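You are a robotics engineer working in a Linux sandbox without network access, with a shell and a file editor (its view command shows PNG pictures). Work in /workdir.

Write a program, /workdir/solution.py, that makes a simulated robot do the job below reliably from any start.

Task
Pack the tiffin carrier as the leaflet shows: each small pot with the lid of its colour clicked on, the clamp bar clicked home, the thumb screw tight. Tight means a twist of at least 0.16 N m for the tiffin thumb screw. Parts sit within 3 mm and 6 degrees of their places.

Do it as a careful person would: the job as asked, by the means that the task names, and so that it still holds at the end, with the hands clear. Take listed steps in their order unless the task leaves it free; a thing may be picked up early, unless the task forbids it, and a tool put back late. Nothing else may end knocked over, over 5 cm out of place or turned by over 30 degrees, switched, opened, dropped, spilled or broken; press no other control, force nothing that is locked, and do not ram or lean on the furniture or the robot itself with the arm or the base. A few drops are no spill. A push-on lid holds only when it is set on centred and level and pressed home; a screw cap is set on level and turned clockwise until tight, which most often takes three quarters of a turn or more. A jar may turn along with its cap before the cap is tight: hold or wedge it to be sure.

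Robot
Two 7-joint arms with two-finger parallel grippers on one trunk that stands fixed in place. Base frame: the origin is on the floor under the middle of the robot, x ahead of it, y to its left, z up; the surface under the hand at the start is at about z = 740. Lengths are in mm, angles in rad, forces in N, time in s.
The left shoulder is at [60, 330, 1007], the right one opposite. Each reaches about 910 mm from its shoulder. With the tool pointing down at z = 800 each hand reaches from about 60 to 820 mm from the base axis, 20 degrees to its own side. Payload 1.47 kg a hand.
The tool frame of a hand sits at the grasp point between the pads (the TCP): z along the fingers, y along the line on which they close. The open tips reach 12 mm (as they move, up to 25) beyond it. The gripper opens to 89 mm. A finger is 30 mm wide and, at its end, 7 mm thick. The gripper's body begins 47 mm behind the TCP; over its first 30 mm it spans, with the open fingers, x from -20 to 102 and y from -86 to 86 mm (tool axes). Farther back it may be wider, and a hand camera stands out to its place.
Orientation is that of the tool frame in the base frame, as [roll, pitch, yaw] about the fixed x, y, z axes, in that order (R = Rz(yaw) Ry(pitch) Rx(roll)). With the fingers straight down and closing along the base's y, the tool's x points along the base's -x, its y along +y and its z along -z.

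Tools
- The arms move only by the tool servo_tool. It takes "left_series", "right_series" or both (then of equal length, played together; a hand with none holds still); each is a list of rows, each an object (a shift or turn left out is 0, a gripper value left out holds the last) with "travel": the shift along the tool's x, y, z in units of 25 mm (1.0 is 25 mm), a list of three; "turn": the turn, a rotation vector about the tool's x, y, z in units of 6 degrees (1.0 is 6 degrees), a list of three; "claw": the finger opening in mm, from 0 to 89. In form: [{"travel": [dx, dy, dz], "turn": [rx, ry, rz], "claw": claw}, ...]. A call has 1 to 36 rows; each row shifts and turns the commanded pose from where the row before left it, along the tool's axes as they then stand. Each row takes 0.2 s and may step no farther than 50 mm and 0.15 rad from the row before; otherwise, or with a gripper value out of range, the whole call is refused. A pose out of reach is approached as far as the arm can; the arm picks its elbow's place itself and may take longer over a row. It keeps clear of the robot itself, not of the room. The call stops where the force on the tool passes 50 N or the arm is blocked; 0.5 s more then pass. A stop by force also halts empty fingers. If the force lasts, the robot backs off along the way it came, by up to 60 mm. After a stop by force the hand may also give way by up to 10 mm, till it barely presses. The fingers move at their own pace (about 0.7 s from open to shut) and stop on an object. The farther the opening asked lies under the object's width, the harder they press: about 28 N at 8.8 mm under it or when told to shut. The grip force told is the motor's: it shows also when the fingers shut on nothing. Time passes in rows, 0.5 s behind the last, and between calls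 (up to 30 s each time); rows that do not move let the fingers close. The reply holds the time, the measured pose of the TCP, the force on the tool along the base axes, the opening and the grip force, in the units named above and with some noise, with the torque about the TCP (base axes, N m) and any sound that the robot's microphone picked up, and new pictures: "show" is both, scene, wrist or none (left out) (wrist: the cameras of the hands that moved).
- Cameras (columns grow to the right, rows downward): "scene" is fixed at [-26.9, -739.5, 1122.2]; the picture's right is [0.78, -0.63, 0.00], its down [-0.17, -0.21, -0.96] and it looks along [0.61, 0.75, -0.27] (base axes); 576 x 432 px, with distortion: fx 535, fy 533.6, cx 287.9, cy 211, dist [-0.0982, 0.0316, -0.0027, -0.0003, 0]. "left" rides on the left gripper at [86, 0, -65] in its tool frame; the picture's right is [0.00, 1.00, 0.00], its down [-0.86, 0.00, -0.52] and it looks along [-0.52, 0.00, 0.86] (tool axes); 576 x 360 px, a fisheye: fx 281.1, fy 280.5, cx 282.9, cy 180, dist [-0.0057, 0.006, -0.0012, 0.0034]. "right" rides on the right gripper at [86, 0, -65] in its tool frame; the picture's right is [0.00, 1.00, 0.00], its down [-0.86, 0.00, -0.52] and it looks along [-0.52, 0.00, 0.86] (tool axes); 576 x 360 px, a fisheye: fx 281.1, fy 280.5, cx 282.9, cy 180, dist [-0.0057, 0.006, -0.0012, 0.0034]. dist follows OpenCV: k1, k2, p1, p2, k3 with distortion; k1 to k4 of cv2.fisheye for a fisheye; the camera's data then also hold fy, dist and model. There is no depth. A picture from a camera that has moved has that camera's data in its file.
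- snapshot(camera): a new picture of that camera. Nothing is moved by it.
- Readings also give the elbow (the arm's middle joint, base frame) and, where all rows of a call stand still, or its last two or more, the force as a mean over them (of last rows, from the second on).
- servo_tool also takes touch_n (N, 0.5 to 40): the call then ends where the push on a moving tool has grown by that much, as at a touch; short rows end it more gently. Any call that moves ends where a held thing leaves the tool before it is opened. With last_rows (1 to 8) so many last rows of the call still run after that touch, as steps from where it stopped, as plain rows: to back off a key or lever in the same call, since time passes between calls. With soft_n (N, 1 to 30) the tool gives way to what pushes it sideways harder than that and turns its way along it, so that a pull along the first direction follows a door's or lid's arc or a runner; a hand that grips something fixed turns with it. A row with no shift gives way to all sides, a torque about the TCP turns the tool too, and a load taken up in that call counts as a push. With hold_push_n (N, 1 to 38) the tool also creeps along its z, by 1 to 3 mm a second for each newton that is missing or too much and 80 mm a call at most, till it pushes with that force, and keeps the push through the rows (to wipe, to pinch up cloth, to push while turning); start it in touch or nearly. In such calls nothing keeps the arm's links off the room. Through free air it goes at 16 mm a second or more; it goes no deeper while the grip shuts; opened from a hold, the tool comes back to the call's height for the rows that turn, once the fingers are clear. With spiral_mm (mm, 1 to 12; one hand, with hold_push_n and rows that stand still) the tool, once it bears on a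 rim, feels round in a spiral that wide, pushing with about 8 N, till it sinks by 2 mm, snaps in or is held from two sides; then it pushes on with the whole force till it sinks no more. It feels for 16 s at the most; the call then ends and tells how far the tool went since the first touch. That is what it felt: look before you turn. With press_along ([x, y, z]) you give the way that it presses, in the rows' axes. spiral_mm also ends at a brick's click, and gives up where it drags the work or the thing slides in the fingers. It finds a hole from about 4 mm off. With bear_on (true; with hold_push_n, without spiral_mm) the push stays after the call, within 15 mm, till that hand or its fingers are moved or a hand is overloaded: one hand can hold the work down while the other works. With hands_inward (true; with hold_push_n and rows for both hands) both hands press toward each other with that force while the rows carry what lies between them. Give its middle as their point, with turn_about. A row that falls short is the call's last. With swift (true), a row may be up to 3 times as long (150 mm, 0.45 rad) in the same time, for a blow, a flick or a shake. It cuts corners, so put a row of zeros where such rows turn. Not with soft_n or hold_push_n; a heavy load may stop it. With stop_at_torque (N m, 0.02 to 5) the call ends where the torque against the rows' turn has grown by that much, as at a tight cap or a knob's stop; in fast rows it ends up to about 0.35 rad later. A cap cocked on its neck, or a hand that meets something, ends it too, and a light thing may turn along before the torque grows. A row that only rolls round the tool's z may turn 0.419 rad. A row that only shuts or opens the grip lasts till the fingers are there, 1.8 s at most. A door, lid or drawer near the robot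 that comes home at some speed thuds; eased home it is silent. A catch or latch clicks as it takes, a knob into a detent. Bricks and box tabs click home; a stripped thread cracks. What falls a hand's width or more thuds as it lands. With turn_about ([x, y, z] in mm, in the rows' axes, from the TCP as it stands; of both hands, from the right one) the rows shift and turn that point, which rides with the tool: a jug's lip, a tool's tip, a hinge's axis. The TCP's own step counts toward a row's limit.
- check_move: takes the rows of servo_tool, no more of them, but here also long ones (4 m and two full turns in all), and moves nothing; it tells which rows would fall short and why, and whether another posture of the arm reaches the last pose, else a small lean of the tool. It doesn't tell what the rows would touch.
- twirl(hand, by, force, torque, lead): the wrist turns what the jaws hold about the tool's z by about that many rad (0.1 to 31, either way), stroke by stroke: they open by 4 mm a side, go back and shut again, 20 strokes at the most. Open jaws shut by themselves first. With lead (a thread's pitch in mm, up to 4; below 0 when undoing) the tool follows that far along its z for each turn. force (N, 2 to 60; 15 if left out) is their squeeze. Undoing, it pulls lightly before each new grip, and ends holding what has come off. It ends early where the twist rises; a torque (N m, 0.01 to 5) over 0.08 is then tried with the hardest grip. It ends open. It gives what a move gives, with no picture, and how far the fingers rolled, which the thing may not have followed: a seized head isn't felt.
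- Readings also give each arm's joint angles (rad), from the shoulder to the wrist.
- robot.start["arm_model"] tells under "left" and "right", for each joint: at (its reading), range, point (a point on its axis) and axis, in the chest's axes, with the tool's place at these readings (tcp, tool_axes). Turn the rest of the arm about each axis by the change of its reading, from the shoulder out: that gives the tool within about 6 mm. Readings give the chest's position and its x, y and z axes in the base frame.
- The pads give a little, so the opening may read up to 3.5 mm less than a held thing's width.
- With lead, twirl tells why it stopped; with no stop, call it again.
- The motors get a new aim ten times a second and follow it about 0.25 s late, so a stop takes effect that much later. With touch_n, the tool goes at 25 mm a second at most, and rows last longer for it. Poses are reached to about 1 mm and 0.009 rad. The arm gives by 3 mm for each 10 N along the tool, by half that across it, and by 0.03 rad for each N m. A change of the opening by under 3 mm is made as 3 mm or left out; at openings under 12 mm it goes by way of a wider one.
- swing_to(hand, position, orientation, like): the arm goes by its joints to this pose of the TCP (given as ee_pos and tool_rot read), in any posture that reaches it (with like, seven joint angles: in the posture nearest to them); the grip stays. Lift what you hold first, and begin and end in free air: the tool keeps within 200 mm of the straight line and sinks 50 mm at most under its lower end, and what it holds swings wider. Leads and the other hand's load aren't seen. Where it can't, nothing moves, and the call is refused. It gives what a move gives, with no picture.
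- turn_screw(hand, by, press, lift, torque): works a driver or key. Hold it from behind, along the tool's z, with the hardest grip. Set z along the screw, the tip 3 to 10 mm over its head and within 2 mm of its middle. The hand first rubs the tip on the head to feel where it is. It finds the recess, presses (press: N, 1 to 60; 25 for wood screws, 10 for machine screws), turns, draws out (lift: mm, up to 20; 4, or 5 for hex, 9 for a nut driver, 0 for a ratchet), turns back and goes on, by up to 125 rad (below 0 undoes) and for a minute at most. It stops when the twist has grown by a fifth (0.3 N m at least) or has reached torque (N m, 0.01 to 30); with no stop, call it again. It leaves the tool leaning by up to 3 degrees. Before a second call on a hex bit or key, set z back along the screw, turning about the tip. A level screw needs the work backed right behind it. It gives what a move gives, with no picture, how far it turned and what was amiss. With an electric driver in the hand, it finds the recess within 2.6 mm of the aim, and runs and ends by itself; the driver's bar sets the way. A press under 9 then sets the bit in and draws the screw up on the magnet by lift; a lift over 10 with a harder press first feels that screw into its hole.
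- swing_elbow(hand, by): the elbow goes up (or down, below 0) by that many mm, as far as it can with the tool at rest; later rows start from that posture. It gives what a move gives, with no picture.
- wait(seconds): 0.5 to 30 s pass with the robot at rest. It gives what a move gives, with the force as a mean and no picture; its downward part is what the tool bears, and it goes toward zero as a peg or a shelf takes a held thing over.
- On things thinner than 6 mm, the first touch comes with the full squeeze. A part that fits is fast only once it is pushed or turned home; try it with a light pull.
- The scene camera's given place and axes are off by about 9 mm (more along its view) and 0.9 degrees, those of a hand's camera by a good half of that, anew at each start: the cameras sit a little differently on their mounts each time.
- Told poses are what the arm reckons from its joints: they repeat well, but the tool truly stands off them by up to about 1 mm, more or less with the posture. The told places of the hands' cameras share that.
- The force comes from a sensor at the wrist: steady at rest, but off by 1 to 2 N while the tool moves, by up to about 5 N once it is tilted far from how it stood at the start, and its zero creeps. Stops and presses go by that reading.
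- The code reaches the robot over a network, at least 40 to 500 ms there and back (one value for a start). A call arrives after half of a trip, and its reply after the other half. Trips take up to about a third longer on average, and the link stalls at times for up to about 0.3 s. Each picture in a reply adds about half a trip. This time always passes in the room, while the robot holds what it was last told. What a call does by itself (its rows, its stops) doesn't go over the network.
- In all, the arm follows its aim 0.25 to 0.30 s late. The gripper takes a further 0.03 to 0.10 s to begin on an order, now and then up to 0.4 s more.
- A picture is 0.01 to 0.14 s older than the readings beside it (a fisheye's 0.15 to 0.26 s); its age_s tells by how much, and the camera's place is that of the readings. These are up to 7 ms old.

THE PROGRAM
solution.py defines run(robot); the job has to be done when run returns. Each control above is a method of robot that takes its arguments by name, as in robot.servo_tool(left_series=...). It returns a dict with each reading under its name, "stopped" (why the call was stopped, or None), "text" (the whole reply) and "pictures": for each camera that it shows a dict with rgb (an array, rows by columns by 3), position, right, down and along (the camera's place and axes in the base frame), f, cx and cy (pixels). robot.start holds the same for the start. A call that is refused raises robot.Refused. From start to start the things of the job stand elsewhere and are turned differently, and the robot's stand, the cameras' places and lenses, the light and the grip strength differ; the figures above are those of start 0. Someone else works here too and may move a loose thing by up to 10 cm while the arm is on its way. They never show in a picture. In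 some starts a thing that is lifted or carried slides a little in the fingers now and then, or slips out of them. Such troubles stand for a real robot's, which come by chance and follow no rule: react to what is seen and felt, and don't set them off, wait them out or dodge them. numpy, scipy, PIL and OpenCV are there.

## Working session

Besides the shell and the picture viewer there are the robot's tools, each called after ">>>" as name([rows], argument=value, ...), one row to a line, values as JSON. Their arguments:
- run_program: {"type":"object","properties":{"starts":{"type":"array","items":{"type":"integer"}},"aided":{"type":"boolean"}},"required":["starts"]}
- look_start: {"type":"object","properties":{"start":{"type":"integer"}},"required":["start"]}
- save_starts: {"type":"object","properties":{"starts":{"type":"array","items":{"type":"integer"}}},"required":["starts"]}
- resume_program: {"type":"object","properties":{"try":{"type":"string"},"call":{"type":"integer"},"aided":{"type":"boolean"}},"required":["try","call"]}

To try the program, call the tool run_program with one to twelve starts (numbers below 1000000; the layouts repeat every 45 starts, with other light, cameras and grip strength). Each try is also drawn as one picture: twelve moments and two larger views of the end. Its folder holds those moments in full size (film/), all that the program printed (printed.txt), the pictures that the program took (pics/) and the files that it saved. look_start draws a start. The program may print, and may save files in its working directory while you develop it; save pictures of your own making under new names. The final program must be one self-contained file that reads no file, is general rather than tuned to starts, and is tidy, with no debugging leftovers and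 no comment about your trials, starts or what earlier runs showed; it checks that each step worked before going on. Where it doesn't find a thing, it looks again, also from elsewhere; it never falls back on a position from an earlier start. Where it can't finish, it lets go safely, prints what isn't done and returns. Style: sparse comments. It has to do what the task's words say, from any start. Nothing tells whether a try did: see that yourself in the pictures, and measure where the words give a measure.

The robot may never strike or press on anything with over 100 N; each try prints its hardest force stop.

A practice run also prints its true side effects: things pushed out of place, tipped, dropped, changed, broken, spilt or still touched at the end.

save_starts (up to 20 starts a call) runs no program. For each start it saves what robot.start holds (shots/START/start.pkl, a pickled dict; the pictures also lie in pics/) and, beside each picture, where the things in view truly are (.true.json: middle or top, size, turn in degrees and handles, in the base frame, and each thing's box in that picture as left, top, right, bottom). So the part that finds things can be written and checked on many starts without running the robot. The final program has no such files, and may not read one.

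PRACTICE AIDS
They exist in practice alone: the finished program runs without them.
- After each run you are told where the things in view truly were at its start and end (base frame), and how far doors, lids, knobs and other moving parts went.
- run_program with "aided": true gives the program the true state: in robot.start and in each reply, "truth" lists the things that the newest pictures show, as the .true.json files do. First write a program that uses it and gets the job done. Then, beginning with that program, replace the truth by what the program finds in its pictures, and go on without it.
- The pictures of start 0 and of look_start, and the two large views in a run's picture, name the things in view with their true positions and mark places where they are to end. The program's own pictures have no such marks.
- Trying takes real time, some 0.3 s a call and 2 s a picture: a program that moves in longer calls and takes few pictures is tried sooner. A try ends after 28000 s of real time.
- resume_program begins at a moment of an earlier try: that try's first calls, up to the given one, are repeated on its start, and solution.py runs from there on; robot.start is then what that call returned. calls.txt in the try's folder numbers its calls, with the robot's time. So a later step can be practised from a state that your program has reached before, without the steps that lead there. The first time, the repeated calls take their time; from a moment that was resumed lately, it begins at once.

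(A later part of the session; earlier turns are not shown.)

```bash
cd /workdir && cat src/g_things.py; cat src/e_shapes.py
```

```text
# ---------------------------------------------------------------- things

YAWS = rad(np.arange(0, 360, 10))
Grasp = namedtuple('Grasp', 'p R opening width direct cost', defaults=(True, 0.0))


class Thing:
    """A loose part. Its origin is the middle of its underside; depth is how far the finger tips go below its top."""
    free, loose, gripped, slid = 'xy', 'xyzab', 'xy', 'xyzb'
    offset, round, lying, turnable = 0.0, True, False, False
    inverted = property(lambda self: self.turnable and self.R[2, 2] < -0.5)

    def __init__(self, name, colour=None):
        self.name, self.colour = name, colour
        self.p, self.R, self.leeway = None, np.eye(3), 2.0

    def take(self, fit):
        self.p, self.R = fit.p, fit.R

    def overturned(self, p, R):
        return p + R[:, 2] * self.height, R @ DOWN

    def upper(self):
        """The middle of the face that is up, and axes with z out of it."""
        p, R = self.overturned(self.p, self.R) if self.inverted else (self.p, self.R)
        return p + R[:, 2] * self.height, R

    def blocks(self):
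        """Upright cylinders (x, y, top, radius) that hold it."""
        return [(*self.p[:2], self.upper()[0][2] + self.radius * norm(self.R[:2, 2]), self.radius)]

    def hull(self):
        return np.vstack([arc(self.radius + 2, z, 'step', spacing=self.radius / 4)[0] for z in (-1, self.height + 1)])

    def rests(self):
        """The ways it can be set down, each with the height of its origin and a cost."""
        return [(0.0, np.eye(3), 0.0)] + [(self.height, DOWN, 45.0)] * self.turnable

    def cue(self, views, points):
        return colour_map(views, points, self.colour, self.radius - 2, (2, self.height - 2))

    def share(self, views, colour, points):
        return average(views, [view.painted(colour) for view in views], points.reshape(1, -1, 3))[0]

    def likeness(self, views, fit):
        inside = fit.p + arc(0.75 * self.radius, self.height / 2, 'step')[0] @ fit.R.T
        return min(1.0, 3 * self.share(views, self.colour, inside))

    def fit(self, views, p, R=None, free=None, reaches=(8, 4, 2.5, 2)):
        return Fit(views, self.shape, p, R, free or self.free, reaches)

    def guesses(self, views, p, inside):
        """Fits for each way it may rest there: on the board, on the table, or tipped over the board's edge."""
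        fits = [self.fit(views, at(p, BOARD))] if inside > -12 else []
        if inside < 20 - self.radius:
            fits.append(self.fit(views, at(p, TABLE)))
        if -self.radius - 10 < inside < 5:
            fits.append(self.fit(views, at(p, BOARD - 4), free=self.loose).doubted())
        return fits

    def grasp(self, point, R, offset, depth, direct=True, cost=0.0, width=None):
        width = width or self.width
        return Grasp(point - R @ [offset, 0, tip_depth(width) - depth], R, max(width + 12, 20), width, direct, cost)

    def grasps(self):
        top, axes = self.upper()
        tilt = align(UP, axes[:, 2])
        for yaw in YAWS:
            yield self.grasp(top, tilt @ down(yaw), self.offset, self.depth)
            for lean in rad([-30, -15, 15, 30]):
                R = tilt @ down(yaw) @ turn([0, lean, 0])
                yield self.grasp(top, R, -7 * np.sign(lean), self.depth - 2, False, 8 * abs(lean))

    def second_grasp(self, R):
        """By its top, clear of the fingers of a hand that holds it from below."""
        return self.grasp(self.p + self.R[:, 2] * self.height, R, 0, self.depth)


class Cup(Thing):
    """A pot or its lid: open at one end, which lies along its z or against it."""
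    turnable = True

    def mouth(self, views, fit):
        """From 1 where the ends look as the fit has them to -1 where they look swapped: the closed one is plain."""
        disc = ground(np.zeros(3), 16).reshape(-1, 3)
        disc, votes = disc[norm(disc, axis=1) < self.radius - 4.9], []
        slopes = disc + UP
        for view in views:
            for way, height in ((-1, 0.8), (1, self.height)):
                middle = fit.p + fit.R[:, 2] * height
                light, weight = view.read(view.colour[..., 0], (middle + disc @ fit.R.T)[None])
                pattern = np.std(light[0] - slopes @ np.linalg.lstsq(slopes, light[0], rcond=None)[0])
                facing_eye = way * unit(view.eye - middle) @ fit.R[:, 2]
                votes.append((way * self.opens * np.clip(pattern / (light.mean() + 5) / 0.025 - 2, -1, 1),
                              weight.min() * max(facing_eye - 0.4, 0)))
        votes, weights = np.array(votes).T
        return votes @ weights / (weights.sum() + 0.1)

    def likeness(self, views, fit):
        likeness = super().likeness(views, fit)
        if fit.R[2, 2] > 0.5:
            return likeness
        mouth = self.mouth(views, fit)
        return likeness * (0.7 + 0.25 * mouth if fit.R[2, 2] > -0.5 else 0.6 + mouth)


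class Pot(Cup):
    radius, height, shape = 17.0, 24.0, staticmethod(pot_shape)
    width, squeeze, opening, depth, opens = 34.0, 29.0, 39.0, 9.5, 1
    lying = property(lambda self: abs(self.R[2, 2]) < 0.5)

    def blocks(self):
        return [(*(self.p + self.R[:, 2] * 12 + UP * 17), 21)] if self.lying else super().blocks()

    def rests(self):
        """Also on its edge, so that it settles upright, or on its side."""
        return super().rests() + [(self.radius * np.sin(rad(tilt)), turn([0, way * rad(tilt), 0]), cost)
                                  for way in (-1, 1) for tilt, cost in ((15, 6), (30, 12), (90, 45))]

    def guesses(self, views, p, inside):
        fits = super().guesses(views, p, inside)
        for floor in [z for z, may in ((BOARD, inside > -8), (TABLE, inside < 0)) if may]:
            for yaw in YAWS[::3]:
                R = spin(yaw) @ turn([0, np.pi / 2, 0])
                fits.append(self.fit(views, at(p, floor + self.radius) - R[:, 2] * 12, R, 'xyc'))
        return fits

    def grasps(self):
        """A hand can stand a lying pot up only if its camera is on the side of the mouth, so that it ends on top."""
        if not self.lying:
            yield from super().grasps()
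            return
        axis = self.R[:, 2]
        for way, lean, cost in ((-1, -30, 0), (-1, -15, 1), (-1, 0, 2), (1, 0, 20)):
            R = down(bearing(way * axis)) @ turn([0, rad(lean), 0])
            yield self.grasp(self.p + axis * 15, R, 0, 5.5 + lean / 20, False, cost)


class Cap(Cup):
    radius, height, shape = 20.0, 11.6, staticmethod(cap_shape)
    width, squeeze, opening, depth, opens = 39.5, 33.0, 44.0, 9.0, -1


class Laddoo(Thing):
    radius, height, shape, loose, slid = 17.0, 32.0, staticmethod(laddoo_shape), 'xyz', 'xyz'
    width, squeeze, opening, depth = 32.3, 30.6, 36.0, 19.5

    def cue(self, views, points):
        return colour_map(views, points, self.colour, 14, (15,))


class Lid(Thing):
    radius, height, shape, slid = 59.0, 26.0, staticmethod(lid_shape), 'xzb'
    width, squeeze, opening, depth = 24.0, 0.0, 35.0, 13.5
    ring = arc(58.6, 7.2, 'step')

    def blocks(self):
        return [(*self.p[:2], self.p[2] + 12 + 59 * norm(self.R[:2, 2]), 59), (*self.p[:2], self.p[2] + 26, 12)]

    def cue(self, views, points):
        return edge_maps(views, points, [self.ring])[0]

    def likeness(self, views, fit):
        rings = np.array([fit.p + arc(r, z, 'step', spacing=r / 3)[0][:16] @ fit.R.T for r, z in ((6, 25), (45, 9))])
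        knob, plate = average(views, [view.colour[..., 0] for view in views], rings)
        return float(np.clip(2.5 * (1 - knob / (plate + 1)), 0, 1))


class Frame(Thing):
    radius, height, free, shape = 60.0, FRAME_HEIGHT, 'xyc', staticmethod(frame_shape())
    ring = arc(58, BASE_HEIGHT, 'step')

    def cue(self, views, points):
        return edge_maps(views, points, [self.ring])[0]


class Tin(Thing):
    radius, height, free, shape, gripped, slid = 59.0, TIN_HEIGHT, 'xyc', staticmethod(tin_shape), 'zabc', 'zab'
    width, squeeze, opening, round = 5.7, 0.0, 16.0, False
    ring = arc(TIN_RADIUS, TIN_HEIGHT, 'ridge')

    def __init__(self, name, filled, colour=None):
        super().__init__(name, colour)
        self.depth = TIN_HEIGHT - filled - 2

    def blocks(self):
        return super().blocks() + [(*(self.p + self.R @ [end * 63, 0, 41]), 14) for end in (-1, 1)]

    def hull(self):
        return np.vstack([super().hull(), [(x, y, z) for x in (-73, 73) for y in (-13, 13) for z in (25, 40)]])

    def cue(self, views, points):
        level, raised = (edge_maps(views, points + UP * z, [self.ring])[0] for z in (0, 6))
        return np.maximum(level, 0.8 * raised)

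    def fit(self, views, p, R=None, free=None, reaches=(8, 4, 2.5, 2)):
        if R is not None:
            return super().fit(views, p, R, free, reaches)
        rim = Fit(views, tin_rim, p, None, free or 'xy', reaches)
        turns = np.array([(rim.R @ spin(yaw)).T for yaw in rad(np.arange(0, 180, 0.75))])
        lugs = np.array([(end * x, y, LUG_TOP) for end in (-1, 1) for x in range(63, 71) for y in (-10.8, 10.8)])
        best = ridges(views, rim.p + lugs @ turns, 4 * turns[:, 1:2]).argmax()
        return super().fit(views, rim.p, turns[best].T, (free or 'xy') + 'c', (2.5, 2))

    def likeness(self, views, fit):
        inside = fit.p + ground(UP * 36, 24) @ fit.R.T
        red, yellow = (self.share(views, colour, inside) for colour in ('red', 'yellow'))
        if self.colour:
            return float(np.clip(3 * yellow if self.colour == 'yellow' else 3 * red - yellow, 0, 1))
        ways = np.array([fit.R @ heading(rad(angle)) for angle in (45, 135, 225, 315)])
        walls = fit.p + fit.R[:, 2] * 17 + ways[:, None] * np.arange(6, 45)[:, None]
        divided = np.clip(np.median(ridges(views, walls, 3.5 * np.roll(ways, 1, 0)[:, None])) / 0.06 - 0.3, 0, 1)
        return float(np.clip(1 - 3 * max(red, yellow), 0, 1) * (divided if 'divided' in self.name else 1 - divided))

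    def grasps(self):
        """By the wall, about midway between the lugs."""
        for side in (-90, 90):
            for off in (0, -15, 15, -45, 45):
                angle = rad(side + off)
                rim = self.p + self.R @ at(TIN_WALL * heading(angle), TIN_HEIGHT)
                for way in (-1, 1):
                    R = self.R @ down(angle + way * np.pi / 2)
                    yield self.grasp(rim, R, 0, self.depth, abs(off) < 20, abs(off) / 5)


class Bar(Thing):
    radius, height, free, shape, gripped, slid = 69.0, 16.0, 'xyc', staticmethod(bar_shape), 'xyc', 'xyzbc'
    width, squeeze, opening, depth, round, turnable = 21.9, 0.0, 34.0, 13.0, False, True
    yaws = rad(np.arange(0, 180, 7.5))

    def blocks(self):
        return [(*(self.upper()[0] + self.R[:, 0] * x), 15) for x in np.linspace(-58, 58, 7)]

    def hull(self):
        return np.array([(x, y, z) for x in (-70, 0, 70) for y in (-14, 14) for z in (0, 16)], float)

    def cue(self, views, points):
        return edge_maps(views, points + UP * 6, bar_shape(UP * 300), self.yaws).max(0)

    def likeness(self, views, fit):
        """The hole tells best which face is up."""
        hole = Fit(views, lambda eye: bar_shape(eye)[:1], fit.p, fit.R, 'xy', (3, 2))
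        return 0.3 * hole.score + (0.7 if fit.R[2, 2] > 0 else 0.52)

    def guesses(self, views, p, inside):
        maps = edge_maps(views, ground(p + UP * 6, 80), bar_shape(UP * 300), self.yaws)
        R = spin(self.yaws[maps[:, 40, 40].argmax()])
        fits = []
        for axes, levels in ((R, (BOARD + 10, BOARD, TABLE)), (R @ DOWN, (BOARD + 22, BOARD + 16, TABLE + 16))):
            fits += [self.fit(views, at(p, z), axes, reaches=(5, 3, 2)) for z in levels]
            best = surest(fits[-3:])
            fits.append(self.fit(views, best.p, best.R, 'xyzabc', (4, 2.5, 2)).doubted())
        return fits

    def grasps(self):
        top, axes = self.upper()
        for yaw in (0, np.pi):
            for lean in rad([0, -20, 20]):
                R = axes @ down(yaw) @ turn([0, lean, 0])
                yield self.grasp(top, R, 0, self.depth - 15 * abs(lean), not lean, 8 * abs(lean))

    def second_grasp(self, R):
        return self.grasp(self.p + self.R[:, 2] * self.height, R, 36, self.depth, width=17.5)


class Screw(Thing):
    """Its origin is the middle of its head, and its z points away from the shank."""
    radius, height, free, shape, slid = 16.0, 15.0, 'xyc', staticmethod(screw_shape), 'xy'
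    width, squeeze, holder, lying = 29.7, 0.0, None, True

    def blocks(self):
        return [(*(self.p - self.R[:, 2] * s + UP * r), r) for s, r in ((0, 16), (18, 6), (27, 6))]

    def hull(self):
        return np.vstack([arc(r, z, 'step')[0] for r, z in ((17, 8), (17, -8), (6, -32))])

    def rests(self):
        return [(14.8, turn([0, pitch, 0]), 0.0) for pitch in (-np.pi / 2, np.pi / 2)]

    def cue(self, views, points):
        return colour_map(views, points, self.colour, 11, (8, 18))

    def likeness(self, views, fit):
        return min(1.0, 1.5 * self.share(views, self.colour, fit.p - fit.R[:, 2] * np.arange(0, 29, 2)[:, None]))

    def guesses(self, views, p, inside):
        """Lying level, leaning on its tip, on its head or in its holder."""
        layers, fits = [view.painted(self.colour) for view in views], []
        for floor in [z for z, may in ((BOARD, inside > -12), (TABLE, inside < 10)) if may]:
            for height, slope in ((14.8, 0), (16.4, 0.445)):
                head = at(p, floor + height)
                ways = np.array([unit(heading(angle) + UP * slope) for angle in rad(np.arange(0, 360, 6))])
                shank = average(views, layers, head - ways[:, None] * np.arange(12, 30, 1.5)[:, None])
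                fits += [self.fit(views, head, align(UP, ways[best])) for best in peaks(shank, ways, 0.7, 2, 0.05)]
            fits.append(self.fit(views, at(p, floor + 7), DOWN, 'xy'))
        if norm((p - self.holder)[:2]) < 25:
            fits.append(self.fit(views, at(p, BOARD + 29), None, 'xy'))
        if inside > 30:
            return fits
        best = max(fits, key=lambda fit: fit.score * self.likeness(views, fit))
        loose = self.fit(views, best.p, best.R, 'xyzabc', (6, 3, 2)).doubted()
        return fits + [loose] if norm(loose.p - best.p) < 8 else fits

    def grasps(self):
        """By the head with the camera on the head's side, so that a level hand sets it upright; else by the shank."""
        axis = self.R[:, 2]
        if axis[2] > 0.9:
            for yaw in YAWS:
                yield self.grasp(self.p, down(yaw), 0, 5)
        elif axis[2] < -0.9:
            for yaw in YAWS:
                yield self.grasp(self.p - 24 * axis, down(yaw) @ turn([0, rad(-35), 0]), -2, 4, False, 0, 8)
        else:
            for way in (-1, 1):
                for lean in rad([0, -25, -12, 15, 30]):
                    R = down(bearing(way * axis)) @ turn([0, lean, 0])
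                    direct = way < 0 and rad(60) < np.arccos(axis[2]) + lean < rad(97)
                    yield self.grasp(self.p, R, 7 * way, 6, direct, 8 * abs(lean))
                yield self.grasp(self.p - 22 * axis, down(bearing(way * axis)), -9 * way, 5, False, 3, 8)


def tin_rim(eye):
    return [arc(TIN_RADIUS, TIN_HEIGHT, 'ridge')]


def tin_lugs(eye):
    curves = []
    for end in (-1, 1):
        slope = -end * unit(eye - [end * 65, 0, LUG_TOP])[[0, 2]]
        start = 60.5 + (TIN_HEIGHT - LUG_TOP + 1) * max(0, slope[0] / abs(slope[1]))
        if start < 67:
            curves += [line([end * start, y, LUG_TOP], [end * 71, y, LUG_TOP], 'ridge', 0.7) for y in (-10.8, 10.8)]
    return curves


def tin_shape(eye):
    return tin_rim(eye) + tin_lugs(eye)


def dividers():
    return [line(UP * 17, at(50 * heading(angle), 17), 'ridge', 1.2) for angle in rad([45, 135, 225, 315])]


def frame_shape(level=0.0):
    """The frame's outline above this height; the uprights stand on its x axis."""
    def shape(eye):
        curves = [] if level else [arc(58, BASE_HEIGHT, 'step')]
        for end in (-1, 1):
            corners = np.array([[end * x, y, 0] for x in (61.3, 64.3) for y in (-7.5, 7.5)])
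            angles = [wrap(bearing(corner - eye) - bearing(corners.mean(0) - eye)) for corner in corners]
            for corner in corners[[np.argmin(angles), np.argmax(angles)]]:
                curves.append(line(at(corner, level + 5), at(corner, 198), 'step', 2.5 if not level else 1.5))
            curves.append(line([end * 62.8, -4.5, FRAME_HEIGHT], [end * 62.8, 4.5, FRAME_HEIGHT], 'ridge', 0.7))
        return curves
    return shape


def pot_shape(eye):
    return drum(eye, 16.9, 1.7, 24.1, 'hue') + [arc(16.2, 24, 'ridge', bearing(eye), 1.3, 1.2)]


def pot_rim(eye):
    return [arc(16.2, 24, 'ridge', spacing=1.2)]


def cap_shape(eye):
    return drum(eye, 19.6, 0.8, 11.6, 'hue')


def cap_top(eye):
    return [arc(19.4, 11.6, 'step', spacing=1.5)]


def laddoo_shape(eye):
    middle = np.array([0, 0, 15.3])
    distance = norm(eye - middle)
    points, tangents, kind = arc(16.8 * np.sqrt(1 - (16.8 / distance) ** 2), 16.8 ** 2 / distance, 'hue', spacing=1.5)
    R = align(UP, unit(eye - middle))
    return [(middle + points @ R.T, tangents @ R.T, kind)]


def lid_shape(eye):
    return [arc(58.6, 7.2, 'step')] + drum(eye, 11.2, 10.5, 25.3, 'step')


def bar_shape(eye):
    """Above, a boss stands out and the hole is wider."""
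    face, curves = 0, [arc(4.1, 0, 'step', spacing=0.8)]
    if eye[2] > 0:
        face, curves = 12, [arc(5.1, 16, 'step', spacing=1), arc(11, 16, 'step', bearing(eye) + np.pi, 1.2, 1)]
    for end in (-1, 1):
        curves += [line([end * x, -y, face], [end * x, y, face], spacing=1)
                   for x, y in ((68.5, 11.8), (65.4, 8.6), (60.3, 8.6))]
        for side in (-1, 1):
            curves += [line([end * a, side * y, face], [end * b, side * y, face], spacing=1.5)
                       for a, b, y in ((12, 57, 8.6), (56, 68.5, 11.8))]
    return curves


def screw_shape(eye):
    """Origin in the middle of the head, z away from the shank."""
    curves = screw_head(eye)
    for points, tangents, kind in drum(eye, 3.9, -30.5, -12, 'hue'):
        through = points + (eye - points) * ((-7 - points[:, 2]) / (eye[2] - points[:, 2] + 1e-6))[:, None]
        seen = (points[:, 2] < -12.5) & ((eye[2] < -7) | (norm(through[:, :2], axis=1) > 16))
        if seen.any():
            curves.append((points[seen], tangents[seen], kind))
    return curves


def screw_head(eye):
    return drum(eye, 14.45, -6.7, 6.7, 'hue')


def board_shape(eye):
    corners = [np.r_[BOARD_HALF * signs, 0] for signs in ((1, 1), (1, -1), (-1, -1), (-1, 1))]
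    return [line(a, b, 'hue', 8) for a, b in zip(corners, corners[1:] + corners[:1])]
```

```bash
cd /workdir && cat src/h_scene.py; cat dev/yw2.py; cat dev/inv2.py; ls runs | tail -30
```

```text
# ---------------------------------------------------------------- the scene

MOUNT_SPREAD = np.array([0.01, 0.01, 0.01, 5, 5, 5, 0.01])


def facing(views, p, radius, least=0.3):
    """The views that best show what lies around a place."""
    ring = p + arc(radius, 10, 'step', spacing=radius / 3)[0][None]
    weights = np.array([view.read(view.clear, ring)[1].mean() for view in views])
    return [views[k] for k in np.argsort(-weights)[:8] if weights[k] > least]


def sighting(view, thing, p, R):
    """A fit in one view alone that bears with a camera not yet calibrated."""
    points = ground(at(p, BOARD), thing.radius + 34)
    cue = thing.cue([view], points) * (norm(points - at(p, BOARD), axis=-1) < 30)
    return thing.fit([view], points[np.unravel_index(cue.argmax(), cue.shape)], R, 'xy', (6, 3, 2))


def calibrate(arm, views, things, rough):
    """Adjusts the camera's mount till all its views agree on where the things are."""
    views = [view for view in views if view.arm is arm]
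    for first in (rough, False, False):
        seen = []
        for thing in things:
            p, R = thing.p, thing.R
            fits = [sighting(view, thing, p, R) if first else thing.fit([view], p, R, 'xy', (4, 2))
                    for view in facing(views, p, thing.radius)]
            marks = [mark for fit in fits for mark in fit.marks
                     if fit.score > 0.45 and fit.count > 30 and (first or norm(fit.p - p) < 6)]
            if len(marks) > 1:
                seen.append((thing, marks))
        if not seen:
            return

        def misfit(x):
            arm.mount, errors = x[:7] * MOUNT_SPREAD, []
            for (thing, marks), (dx, dy, yaw, growth) in zip(seen, x[7:].reshape(-1, 4)):
                axes = spin(yaw / 100) @ thing.R * (1 + growth / 100 * (1 - UP))
                errors.append(residuals(marks, axes, thing.p + [dx, dy, 0]))
            return np.concatenate(errors)

        x = np.r_[arm.mount / MOUNT_SPREAD, np.zeros(4 * len(seen))]
        for scale in (4, 1.5) if first else (0.7,):
            x = adjust(misfit, x, scale, np.r_[np.ones(7), np.tile([1e-3, 1e-3, 0.1, 1], len(seen))])
        arm.mount = x[:7] * MOUNT_SPREAD
        for (thing, _), (dx, dy, yaw, _) in zip(seen, x[7:].reshape(-1, 4)):
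            thing.p, thing.R = thing.p + [dx, dy, 0], spin(yaw / 100) @ thing.R


@lru_cache
def hand_points(opening):
    """Points on the hand's outline in the tool frame."""
    half, tip = opening / 2, tip_depth(opening)
    link = np.interp(opening, [0, 26, 45, 89], [56, 63, 72, 87])
    boxes = [(-15, 15, half, half + 7, tip - 40, tip), (-4, 4, half, half + 12, tip - 40, tip - 8),
             (-10, 10, half, half + 32, tip - 52, tip - 38), (-8, 8, 0, link, -68, -42), (-25, 25, 0, 52, -80, -47),
             (-36, 36, 0, 52, -140, -80), (-56, -35, 0, 17, -120, -80), (30, 110, 0, 17, -100, -62),
             (-38, 38, 0, 38, -190, -140), (-45, 45, 0, 45, -290, -220)]
    points = []
    for k, box in enumerate(boxes):
        axes = [np.linspace(a, b, int((b - a) / (8 if k < 2 else 18)) + 2) for a, b in np.reshape(box, (3, 2))]
        points.append(np.stack(np.meshgrid(*axes), -1).reshape(-1, 3))
    return np.vstack(points + [part * [1, -1, 1] for part in points])


class Scene:
    def __init__(self):
        self.frame, self.board = Frame('frame'), None
        self.tins = [Tin('rice tin', 27), Tin('dal tin', 21, 'yellow'), Tin('egg curry tin', 23, 'red'),
                     Tin('divided tin', 19)]
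        self.pots = [Pot('pickle pot', 'red'), Pot('chutney pot', 'green')]
        self.caps = [Cap('pickle pot lid', 'red'), Cap('chutney pot lid', 'green')]
        self.laddoos = [Laddoo('first laddoo', 'orange'), Laddoo('second laddoo', 'orange')]
        self.lid, self.bar, self.screw = Lid('lid'), Bar('clamp bar'), Screw('thumb screw', 'yellow')
        self.loose = self.tins + self.pots + self.caps + self.laddoos + [self.lid, self.bar, self.screw]
        self.packed = []

    @property
    def top(self):
        """The uppermost round part of the carrier."""
        return ([self.frame] + [thing for thing in self.packed if isinstance(thing, (Tin, Lid))])[-1]

    @property
    def level(self):
        return self.top.p[2] + (TIN_HEIGHT if isinstance(self.top, Tin) else 7)

    def pack(self, thing):
        if thing in self.loose:
            self.loose.remove(thing)
            self.packed.append(thing)

    def lose(self, thing):
        if thing in self.loose:
            thing.p = None

    def carries(self, thing):
        """Whether a thing was last in or over the carrier."""
        return thing.p is not None and norm((thing.p - self.frame.p)[:2]) < 60

    def find_frame(self, views):
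        points, best = ground([500, 70, BOARD], (320, 500)), (0.5, None)
        for peak in peaks(self.frame.cue(views, points), points, 80, 12, 0.12):
            for yaw in rad([-90, -102, -78]):
                fits = [sighting(view, self.frame, points[peak], spin(yaw)) for view in facing(views, points[peak], 58)]
                score = sum(fit.score * fit.count for fit in fits) / (sum(fit.count for fit in fits) + 60)
                if score > best[0]:
                    best = score, max(fits, key=lambda fit: fit.score * fit.count)
        if best[1]:
            self.frame.take(best[1])
        return best[1] is not None

    def measure_board(self, views):
        self.board = Fit(views, board_shape, self.frame.p + self.frame.R @ BOARD_MIDDLE, self.frame.R, 'xyc', (8, 4, 2))
        self.screw.holder = self.board.p + self.board.R @ FIXTURES[0][:3]
        wood = self.board.p + ground(np.zeros(3), BOARD_HALF - 20)[::6, ::6] @ self.board.R.T
        for arm in {view.arm for view in views}:
            tints, weights = zip(*(view.read(view.tint, wood) for view in views if view.arm is arm))
            arm.wood = np.median(np.array(tints)[np.array(weights) > 0.3], 0)

    def inside(self, p):
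        """How far within the board's edge a place lies."""
        return (BOARD_HALF - np.abs((p - self.board.p) @ self.board.R)[..., :2]).min(-1)

    def inward(self, p, margin):
        """The shift that brings a place this far within the board's edge."""
        local, limit = ((p - self.board.p) @ self.board.R)[:2], BOARD_HALF - margin
        return self.board.R[:, :2] @ (np.clip(local, -limit, limit) - local)

    def blocks(self, but=(), fixtures=True):
        frame = self.frame
        blocks = [(*frame.p[:2], self.level + 20 * (self.top is self.lid), 60)]
        for end in (-1, 1):
            blocks += [(*(frame.p + frame.R @ [end * 63, 0, FRAME_HEIGHT]), 9),
                       (*at(frame.p + frame.R[:, 0] * end * 63, self.level), 15)]
        if fixtures:
            blocks += [(*(self.board.p + self.board.R @ [x, y, z]), radius) for x, y, z, radius in FIXTURES]
        for thing in self.loose:
            if thing.p is not None and thing not in but:
                blocks += thing.blocks()
        return np.array(blocks)

    def clearance(self, points, blocks):
        """How much room these points have. The wall beyond the tins and the leaflet behind the board count too."""
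        out = np.hypot(points[:, :1] - blocks[:, 0], points[:, 1:2] - blocks[:, 1]) - blocks[:, 3]
        x, y, z = ((points - self.board.p) @ self.board.R).T
        things = np.maximum(out, points[:, 2:] - blocks[:, 2] + 3)
        board, table = np.maximum(-self.inside(points), z + 7), z + BOARD - TABLE + 7
        leaflet, wall = BOARD_HALF[1] + 42 + 0.55 * z - y, BOARD_HALF[0] + 155 + x
        return min(room.min() for room in (things, board, table, leaflet, wall))

    def unpacked(self, view):
        """The view with the stack masked out."""
        levels = np.linspace(BOARD, self.level, 6)
        stack = np.vstack([at(self.frame.p, 0) + arc(60, z, 'step', spacing=15)[0] for z in levels])
        return view.without(stack) if self.packed else view

    def rate(self, thing, views, fits):
        for fit in fits:
            fit.score *= thing.likeness(views, fit)
        return fits

    def candidates(self, thing, views, middle, half, count):
        """Fits of a thing around a place, away from the things already known."""
        points = ground(at(middle, BOARD), np.add(half, thing.radius))
        points[self.inside(points) < 0, 2] = TABLE
        cue, fits = thing.cue(views, points) * (np.abs(points - middle)[..., :2] <= half).all(-1), []
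        for x, y, _, radius in self.blocks([thing], False):
            cue[np.hypot(points[..., 0] - x, points[..., 1] - y) < radius + (25 if thing.radius > 50 else 4)] = 0
        for peak in peaks(cue, points, min(1.6 * thing.radius, 80), count, 0.15):
            seen = facing(views, points[peak], thing.radius)
            if seen:
                fits += self.rate(thing, seen, thing.guesses(seen, points[peak], float(self.inside(points[peak]))))
        return fits

    def search(self, things, views, middle, half, least=0.38, count=6):
        """Looks for things afresh; the surest match of each size is settled first. Gives those not found."""
        missing = list(things)
        for kinds in ((Tin, Lid), (Pot, Cap, Laddoo, Screw), Bar):
            offers = [(fit, thing) for thing in things if isinstance(thing, kinds)
                      for fit in self.candidates(thing, views, middle, half, count)]
            for fit, thing in sorted(offers, key=lambda offer: -offer[0].score):
                taken = any(norm((other.p - fit.p)[:2]) < 0.7 * (other.radius + thing.radius)
                            for other in things if isinstance(other, kinds) and other not in missing)
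                if thing in missing and fit.score > least and not taken:
                    thing.take(fit)
                    missing.remove(thing)
        return missing

    def still_there(self, thing, view, wary=True):
        fit = thing.fit([view], thing.p, thing.R)
        return fit.score * (thing.likeness([view], fit) if wary else 1) > 0.38 and norm(fit.p - thing.p) < 6

    def refine(self, thing, views):
        inside = float(self.inside(thing.p))
        views = sorted(views, key=lambda view: norm(view.eye - thing.p))[:2 if inside > 15 else 4]
        poses = [(thing.p, thing.R)] + [thing.overturned(thing.p, thing.R)] * (thing.turnable and not thing.lying)
        fits = [thing.fit(views, *pose, reaches=reaches) for pose in poses for reaches in ((8, 4, 2.5, 2), (3, 2))]
        if inside < 15 or thing.lying or isinstance(thing, Tin):
            fits += thing.guesses(views, at(thing.p, BOARD if inside > 0 else TABLE), inside)
        thing.take(surest(self.rate(thing, views, fits)))

    def review(self, view, but):
        """Follows up the things that are no longer where they were."""
        for thing in self.loose:
            if thing is not but and thing.p is not None and facing([view], thing.p, thing.radius, 0.65):
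                if not self.still_there(thing, view):
                    p, R = thing.p, thing.R
                    self.search([thing], [view], p, 120, 0.55, 3)
                    if norm(thing.p - p) < 15:
                        thing.p, thing.R = p, R

    def find_in_frame(self, thing, views, level, free):
        """Fits of a tin or the lid at about this level: as if it lay flat, and as it may lie."""
        points, offers = ground(at(thing.p, level), 130), []
        rims = peaks(edge_maps(views, points, [thing.ring])[0], points, 30, 2, 0.3)
        for p in [at(thing.p, level)] + [points[peak] for peak in rims]:
            flat, afresh = (thing.fit(views, p, R, reaches=(6, 3, 2))
                            for R in (align(thing.R[:, 2], UP) @ thing.R, None))
            flat = surest([flat, afresh.doubted()])
            fit = thing.fit(views, flat.p, flat.R, free, (3, 2, 2) if flat.score > 0.4 else (16, 8, 4, 2))
            if fit.score > 0.35 and fit.p[2] > level - 8 and norm((fit.p - self.frame.p)[:2]) < 90:
                offers.append((flat, fit))
        if not offers:
            self.lose(thing)
            raise Trouble(f'the {thing.name} is not seen in the frame')
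        return max(offers, key=lambda offer: offer[1].score)

    def follow_carrier(self, views):
        """Measures the carrier's top again; False if it has been moved."""
        top, ring = self.top, [self.top.ring]
        curves, free = (ring + dividers(), 'xyc') if top is self.tins[-1] else (ring, 'xy')
        fit = Fit(views, lambda eye: curves, top.p, top.R, free, (5, 3, 2))
        if fit.count < 45 or fit.score > 0.4 and norm(fit.p - top.p) < 4:
            if fit.count > 80 and top is not self.frame:
                top.p, top.R = fit.p, fit.R if fit.count > 250 else top.R
            return True
        points = ground(top.p, 170)
        for peak in peaks(edge_maps(views, points, ring)[0], points, 30, 3, 0.25):
            found = Fit(views, lambda eye: ring, points[peak])
            if found.score > max(0.55, fit.score + 0.15):
                shift = found.p - top.p
                self.move_carrier(shift, np.eye(3))
                self.measure_frame(views)
                return norm(shift) < 4
        return True

    def move_carrier(self, shift, R):
        middle = self.frame.p
        for thing in [thing for thing in [self.frame] + self.packed + self.loose if self.carries(thing)]:
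            thing.p, thing.R = middle + shift + R @ (thing.p - middle), R @ thing.R

    def measure_frame(self, views, spread=0):
        """Fits the uprights, which may have been turned about the carrier's middle and shifted by the spread."""
        frame, shape = self.frame, frame_shape(self.level - BOARD if self.packed else 0)
        fits = [Fit(views, shape, p, spin(yaw) @ frame.R, 'xyc', (6, 3, 2))
                for p in ground(frame.p, spread)[::4, ::4].reshape(-1, 3) for yaw in rad(np.arange(-88, 92, 4))]
        moved = [fit.doubted() for fit in fits if angle_between(fit.R, frame.R) > 0.05 or norm(fit.p - frame.p) > 5]
        fits = [fit for fit in fits
                if fit.score > 0.45 and fit.count > 40 and norm((fit.p - self.top.p)[:2]) < 4 + 1.5 * spread]
        if fits:
            fit = surest(fits)
            if fit in moved:
                self.move_carrier(fit.p - frame.p, fit.R @ frame.R.T)
            frame.take(fit)
from t1 import *
from PIL import Image
run=sys.argv[1]; name=sys.argv[2]; a,b=map(int,sys.argv[3].split('-'))
S=pickle.load(open(glob.glob(f'runs/{run}*')[0]+'/shots.pkl','rb'))
for k,s in enumerate(S):
    if a<=int(s['tag'][1:])<=b:
        t={t['name']:t for t in s['truth']}.get(name)
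        if t: print(k,s['tag'],'w',s['w'],'in tool',s['R'].T@(np.array(t['centre'])-s['p']),'yaw rel %.1f'%wrap(t['yaw']-np.degrees(yaw_of(s['R'])),180),'tilt',t['tilt'])
from t1 import *
def one(run):
    out=[]
    S=pickle.load(open(f'runs/{run}/shots.pkl','rb'))
    for name,T in [x for x in (('pickle pot lid',Cap('','red')),('chutney pot lid',Cap('','green')),('pickle pot',Pot('','red')),('chutney pot',Pot('','green')),('tiffin clamp bar',Bar(''))) if len(sys.argv)<3 or sys.argv[2] in x[0]]:
        V=[];last=None
        for k,s in enumerate(S):
            t={t['name']:t for t in s['truth'] or []}.get(name)
            if not t or k<17 or min(t['tilt'],180-t['tilt'])>5 or t['centre'][2]>775: continue
            c=np.array(t['centre'])
            if norm((s['p']-c)[:2])>15 or s['w']<T.width+8: continue
            if last is None or norm(c-last)>2: V=[]
            last=c
            V.append(View(s['pic'],types.SimpleNamespace(p=s['p'],width=s['w'],mount=s['mount'],wood=s['wood'],side=s['side'])))
            W=sorted(V,key=lambda v:norm(v.eye-c))[:2]; d=norm(W[0].eye-c)
            pose=(c-UP*T.height/2,spin(rad(t['yaw'])))
            sc=[]
            for P in (pose,T.overturned(*pose)):
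                fs=[T.fit(W,*P,reaches=r) for r in ((8,4,2.5,2),(3,2))]
                sc.append(max(f.score*T.likeness(W,f) for f in fs))
            out.append((run,name,t['tilt']>90,d,sc[0],sc[1],sc[0]-sc[1],k))
    return out
runs=[r[5:] for r in sorted(glob.glob('runs/'+sys.argv[1]+'*')) if glob.glob(r+'/shots.pkl')]
R=[]
for r in runs: R+=one(r)
for name in ('pickle pot lid','chutney pot lid','pickle pot','chutney pot','tiffin clamp bar'):
    for inv in (False,True):
        for lo,hi in ((0,170),(170,240),(240,380)):
            a=np.array([r[4:7] for r in R if r[1]==name and r[2]==inv and lo<r[3]<=hi])
            if len(a): print(name.ljust(16),'inv' if inv else 'up ',lo,len(a),*[np.round(np.percentile(a[:,j],[0,5,50,95,100])*100).astype(int) for j in range(3)])
print([r for r in R if (r[6]>0)==r[2]])
060_start194
060_start73
061_start31
061_start32
061_start33
061_start34
061_start35
061_start36
061_start37
062_start34
063_start124
063_start126
063_start163
063_start186
063_start76
063_start78
063_start79
063_start81
064_start38
064_start39
064_start40
064_start41
064_start42
064_start43
064_start44
065_start86
066_start41
066_start83
066_start87
066_start88
```

```bash
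cd /workdir && cat dev/t1.py dev/yw.py; cat src/c_arm.py; cd /workdir && python3 dev/yw2.py 066_start41 'dal tin' 60-200 | head -40
```

```text
import sys; sys.path.insert(0,'dev')
from off import *
import types
def views(run):
    S=pickle.load(open(glob.glob(f'runs/{run}*')[0]+'/shots.pkl','rb')); out=[]
    for s in S:
        arm=types.SimpleNamespace(p=s['p'],width=s['w'],mount=s['mount'],wood=s['wood'],side=s['side'])
        v=View(s['pic'],arm); v.truth={t['name']:t for t in s['truth'] or []}; v.tag=s['tag']; v.raw=s['pic']['rgb']; out.append(v)
    return out
if __name__=='__main__':
  for run,tag,name,z in (('020','c70','rice tin',758.3),('020','c96','dal tin',798.3),('020','c121','egg curry tin',838.3),('025',-1,'dal tin',798.3)):
    V=views(run); v=V[-1] if tag==-1 else [v for v in V if v.tag==tag][0]
    t=v.truth[name]
    f=Fit([v],tin_shape,[447,90,z],spin(rad(-91)),'xyzabc',(6,3,2,2))
    print(name,t['centre'],t['tilt'],'fit',(f.p+f.R[:,2]*22).round(1),np.degrees(f.R[:2,2]).round(1),round(f.score,2),f.count)
import glob,re,sys
import numpy as np
for run in sorted(r for a in sys.argv[1:] for r in glob.glob('runs/'+a+'*')):
    try: L=open(run+'/log.txt').read().split('\n')
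    except: continue
    out=[]; fresh=False
    for i,l in enumerate(L):
        if l.startswith('    lifted') and ' tin ' in l: fresh=True
        m=re.match(r'    hold (.* tin) \[(.*?)\] ax \[(.*?)\].* err \[(.*?)\] dyaw (\S+) tilt (\d+)/(\d+)',l)
        if m:
            if abs(float(m[5]))>1.7 or abs(int(m[6])-int(m[7]))>2: out.append(f'{m[1][:3]}{"*" if fresh else ""} dyaw {m[5]} tilt {m[6]}/{m[7]}')
            fresh=False
    if out: print(run[5:],' | '.join(out)[:330])


# ---------------------------------------------------------------- arms

UPRIGHT = [-0.2, -0.5, 0.0, 2.15, 0.0, 1.5, 0.0]


class Arm:
    def __init__(self, robot, side, state):
        self.robot, self.side, self.state = robot, side, state
        model = robot.start['arm_model'][side]
        chest = np.array(robot.start['chest position'])
        self.rest, self.limits = np.array(model['at']), np.array(model['range'])
        self.points = np.array(model['point']) + chest
        self.axes = np.array([unit(np.array(a)) for a in model['axis']])
        self.tcp = np.array(model['tcp']) + chest
        self.tool = Rotation.from_matrix(np.array(model['tool_axes']).T).as_matrix()
        self.shoulder, self.sign = self.points[0], 1 if side == 'left' else -1
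        self.mount, self.wood, self.snapped = np.zeros(7), WOOD, False
        self.aim = self.p, self.R

    def reading(self, name):
        return np.array(self.state[f'{self.side}_{name}'], float)

    p = property(lambda self: self.reading('ee_pos'))
    R = property(lambda self: Rotation.from_euler('xyz', self.reading('tool_rot')).as_matrix())
    q = property(lambda self: self.reading('joint angles'))
    width = property(lambda self: float(self.reading('width')))
    force = property(lambda self: self.reading('ft_force'))
    squeezing = property(lambda self: self.reading('grasp_force') > 0.35)

    def call(self, control, **args):
        reply = getattr(self.robot, control)(**args)
        self.state.update(reply)
        self.snapped |= 'snap' in reply['text']
        if control != 'servo_tool':
            self.aim = self.p, self.R
        return reply

    def roll(self, p, R):
        """The wrist's roll away from the middle of its range."""
        return wrap(yaw_of(R) - bearing(p - self.shoulder) - np.pi)

    def level(self, roll):
        """The fingers pointing across to the other arm's side; the camera above them, or rolled away from the trunk."""
        return down(self.sign * np.pi / 2) @ turn([0, np.pi / 2, 0]) @ spin(-self.sign * roll)

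    def spare(self, p, R=DOWN):
        """How much farther out the hand could reach at this pose."""
        p = p - 230 * (R[:, 2] + UP)
        return np.interp(p[2], [770, 900, 960, 1030, 1100], [718, 702, 686, 658, 620]) - norm((p - self.shoulder)[:2])

    def cramped(self, p, R):
        """By how much the wrist would be too near to the trunk."""
        return max(200 - (p - 230 * R[:, 2])[0], 0)

    def within(self, p):
        return p + min(0, self.spare(p)) * heading(bearing(p - self.shoulder))

    def chain(self, q):
        R, t, points, axes = np.eye(3), np.zeros(3), [], []
        for point, axis, change in zip(self.points, self.axes, q - self.rest):
            points.append(R @ point + t)
            axes.append(R @ axis)
            step = turn(axis * change)
            R, t = R @ step, t + R @ (point - step @ point)
        return R @ self.tcp + t, R @ self.tool, np.array(points), np.array(axes)

    def solve(self, p, R, q):
        """Joint angles near q for this pose, the last joint unbounded; None if out of reach."""
        q = q.copy()
        for _ in range(40):
            here, axes_here, points, axes = self.chain(q)
            error = np.r_[(p - here) / 300, rotvec(R @ axes_here.T)]
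            if norm(error) < 1e-3:
                return q
            J = np.c_[np.cross(axes, here - points) / 300, axes].T
            step = J.T @ np.linalg.solve(J @ J.T + 2e-3 * np.eye(6), error)
            q += step * min(1, 0.4 / np.abs(step).max())
            q[:6] = np.clip(q[:6], self.limits[:6, 0], self.limits[:6, 1])
        return None

    def path(self, p, R, step=45.0, laps=0):
        """Poses along a straight line, the turn split into a lean and a roll about the tool's z."""
        p0, R0 = self.aim
        lean = rotvec(align(R0[:, 2], R[:, 2]))
        roll = rotvec((turn(lean) @ R0).T @ R)[2] + 2 * np.pi * laps
        n = int(max(1, np.ceil(norm(p - p0) / step), np.ceil(np.hypot(norm(lean), roll) / 0.14)))
        return [(p0 + (p - p0) * s, turn(lean * s) @ R0 @ spin(roll * s)) for s in np.arange(1, n + 1) / n]

    def follow(self, poses, q):
        for p, R in poses[len(poses) % 3 or 3:][::3] + poses[-1:]:
            q = self.solve(p, R, q)
            if q is None:
                break
        return q

    def play(self, poses, claw=None, **options):
        """Rows count from the commanded pose, which the reading strays from a little: the aim keeps track of it."""
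        for first in range(0, len(poses), 36):
            (p0, R0), rows = self.aim, []
            for p, R in poses[first:first + 36]:
                rows.append({'travel': (R0.T @ (p - p0) / 25).tolist(), 'turn': (rotvec(R0.T @ R) / rad(6)).tolist()})
                p0, R0 = p, R
            if claw is not None:
                rows[0]['claw'] = float(claw)
            reply = self.rows(rows, **options)
            self.aim = self.p, self.R
            if reply['stopped'] or norm(self.p - p) > 10:
                break
            if norm(self.p - p) < 1.6 and angle_between(R, self.R) < 0.015:
                self.aim = p + 0.3 * (self.p - p), R @ turn(0.3 * rotvec(R.T @ self.R))
        return reply

    def rows(self, rows, **options):
        return self.call('servo_tool', **{self.side + '_series': rows}, **options)

    def go(self, p, R=None, step=45.0, claw=None, **options):
        """Straight to a pose, rolling the way that keeps the last joint within its range."""
        p, R = np.array(p, float), self.R if R is None else R
        laps = 0
        if angle_between(self.R, R) > 0.1 or norm((p - self.p)[:2]) > 30:
            q = self.follow(self.path(p, R), self.q)
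            if q is not None and abs(q[6]) > np.pi:
                _, tool, _, axes = self.chain(q)
                laps = -int(np.sign(q[6] * (axes[6] @ tool[:, 2])))
        return self.play(self.path(p, R, step, laps), claw, **options)

    def move(self, p, R=None, **options):
        """A move through free air."""
        stopped = self.go(p, R, **options)['stopped']
        if stopped:
            raise Trouble(stopped)

    def rise(self, z, step=30.0):
        if self.p[2] < z - 2:
            if self.spare(at(self.p, z)) < 0 and self.p[2] < 840:
                self.move(at(self.p, 860), step=step)
            self.move(self.within(at(self.p, z)), step=step)

    def retire(self):
        """Out of the other arm's way, with the elbow straight up."""
        self.rise(1075)
        try:
            self.call('swing_to', hand=self.side, position=[310, 390 * self.sign, 1090], orientation=[np.pi, 0, 0],
                      like=UPRIGHT)
        except self.robot.Refused:
            self.move([320, 340 * self.sign, 1090], down(np.pi))

    def travel(self, p, R, **options):
        """Over the carrier to a pose at least as high. An elbow that strays towards the wall is set right first."""
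        if self.sign * (self.reading('elbow') - self.shoulder)[1] > 150 or abs(self.q[0]) > 2.4:
            self.retire()
        self.rise(CRUISE)
        self.move(self.within(p), R, **options)

    def settle(self, p, R):
        for _ in range(3):
            if norm(self.p - p) < 0.8 and angle_between(self.R, R) < 0.006:
                break
            self.move(p, R)

    def feel(self, p, R, step, force):
        """Moves till it touches something; tells whether it did."""
        stopped = self.go(p, R, step=step, touch_n=force)['stopped']
        if stopped and 'as was asked' not in stopped:
            raise Trouble(stopped)
        return bool(stopped)

    def grip(self, opening):
        return self.rows([{'claw': float(np.clip(opening, 0, 89))}])

    def press(self, force):
        """From a light touch, pushes down till something snaps or the force is reached, and comes back.

        The arm gives way askew under an upright load, so the rows lead along that way and nothing is dragged.
        """
        tcp, _, points, axes = self.chain(self.q)
        J = np.cross(axes, tcp - UP * tip_depth(self.width) - points)
        way = J.T @ J[:, 2]
        travel, rest, steps = self.R.T @ way / way[2] * 2 / 25, self.force[2] - 2, 0
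        while steps < 18 and not self.snapped and self.force[2] - rest < force:
            self.rows([{'travel': (-travel).tolist()}, {}])
            steps += 1
        self.rows([{'travel': travel.tolist()}] * steps + [{}])
        self.aim = self.p, self.R

    def twist(self, torque):
        """Grips and rolls clockwise in small steps till this twist is felt, then lets go; tells whether it was."""
        opening, rest = self.width, self.reading('torque')[2]
        self.grip(0)
        for _ in range(90):
            self.rows([{'turn': [0, 0, 0.15]}, {}, {}])
            felt = self.reading('torque')[2] - rest
            if felt >= torque:
                break
        self.grip(opening)
        self.aim = self.p, self.R
        return felt >= torque

    def look(self):
        return View(self.rows([{}], show='wrist')['pictures'][self.side], self)
21 c60 w 5.6 in tool [-350.1    21.84  269.12] yaw rel -0.1 tilt 0
22 c69 w 70.0 in tool [-244.17 -206.47  235.08] yaw rel -30.2 tilt 0
23 c71 w 70.0 in tool [  74.7  -348.97  236.26] yaw rel -89.9 tilt 0
24 c73 w 19.9 in tool [  0.04  55.46 234.4 ] yaw rel 0.3 tilt 0
25 c75 w 19.9 in tool [  1.02  56.82 121.23] yaw rel 0.2 tilt 0
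26 c77 w 19.9 in tool [ 0.21 56.46 64.03] yaw rel 0.2 tilt 0
27 c84 w 5.2 in tool [ 0.71 56.15 31.69] yaw rel -4.1 tilt 1
28 c90 w 5.2 in tool [ 2.16 55.92 31.04] yaw rel -4.3 tilt 4
29 c100 w 70.0 in tool [-128.83 -124.6   236.59] yaw rel -63.6 tilt 0
30 c102 w 70.0 in tool [  64.67 -208.77  236.46] yaw rel 56.1 tilt 0
31 c104 w 19.6 in tool [ -1.03  56.25 236.28] yaw rel -4.1 tilt 0
32 c106 w 19.6 in tool [  0.42  56.   120.99] yaw rel -0.2 tilt 0
33 c108 w 19.6 in tool [ 0.37 55.56 64.09] yaw rel -0.2 tilt 0
34 c115 w 5.2 in tool [ 0.51 56.31 28.47] yaw rel -4.2 tilt 1
35 c121 w 4.9 in tool [ 1.56 56.   29.86] yaw rel -6.6 tilt 4
36 c130 w 70.0 in tool [-129.18 -125.63  236.1 ] yaw rel -68.1 tilt 0
37 c132 w 70.0 in tool [  63.52 -209.2   236.93] yaw rel 51.9 tilt 0
38 c134 w 19.6 in tool [ -0.75  55.92 236.12] yaw rel -7.8 tilt 0
39 c136 w 19.6 in tool [  1.7   56.15 121.5 ] yaw rel -0.5 tilt 0
40 c138 w 19.6 in tool [ 1.31 56.56 63.39] yaw rel -0.8 tilt 0
41 c145 w 5.2 in tool [ 1.38 55.57 28.73] yaw rel -4.2 tilt 1
42 c156 w 69.6 in tool [-129.44 -123.54  235.14] yaw rel -65.3 tilt 0
43 c158 w 69.6 in tool [  62.4  -208.67  235.07] yaw rel 55.0 tilt 0
44 c160 w 20.3 in tool [ -1.58  55.28 235.59] yaw rel -5.1 tilt 0
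45 c162 w 20.3 in tool [  0.01  56.58 120.49] yaw rel -0.8 tilt 0
46 c164 w 20.3 in tool [-0.38 56.04 63.79] yaw rel -0.8 tilt 0
47 c171 w 5.6 in tool [ 1.21 55.34 28.81] yaw rel -3.3 tilt 1
48 c177 w 5.6 in tool [ 1.07 55.83 28.97] yaw rel -3.3 tilt 4
49 c183 w 5.6 in tool [ 1.88 55.82 28.18] yaw rel -3.8 tilt 3
50 c193 w 69.6 in tool [-127.96 -125.1   236.18] yaw rel -64.2 tilt 0
51 c195 w 69.6 in tool [  64.14 -209.46  235.27] yaw rel 56.0 tilt 0
52 c197 w 20.3 in tool [ -2.43  55.43 235.08] yaw rel -3.9 tilt 0
53 c199 w 20.3 in tool [  1.74  56.16 120.48] yaw rel -0.2 tilt 0
```

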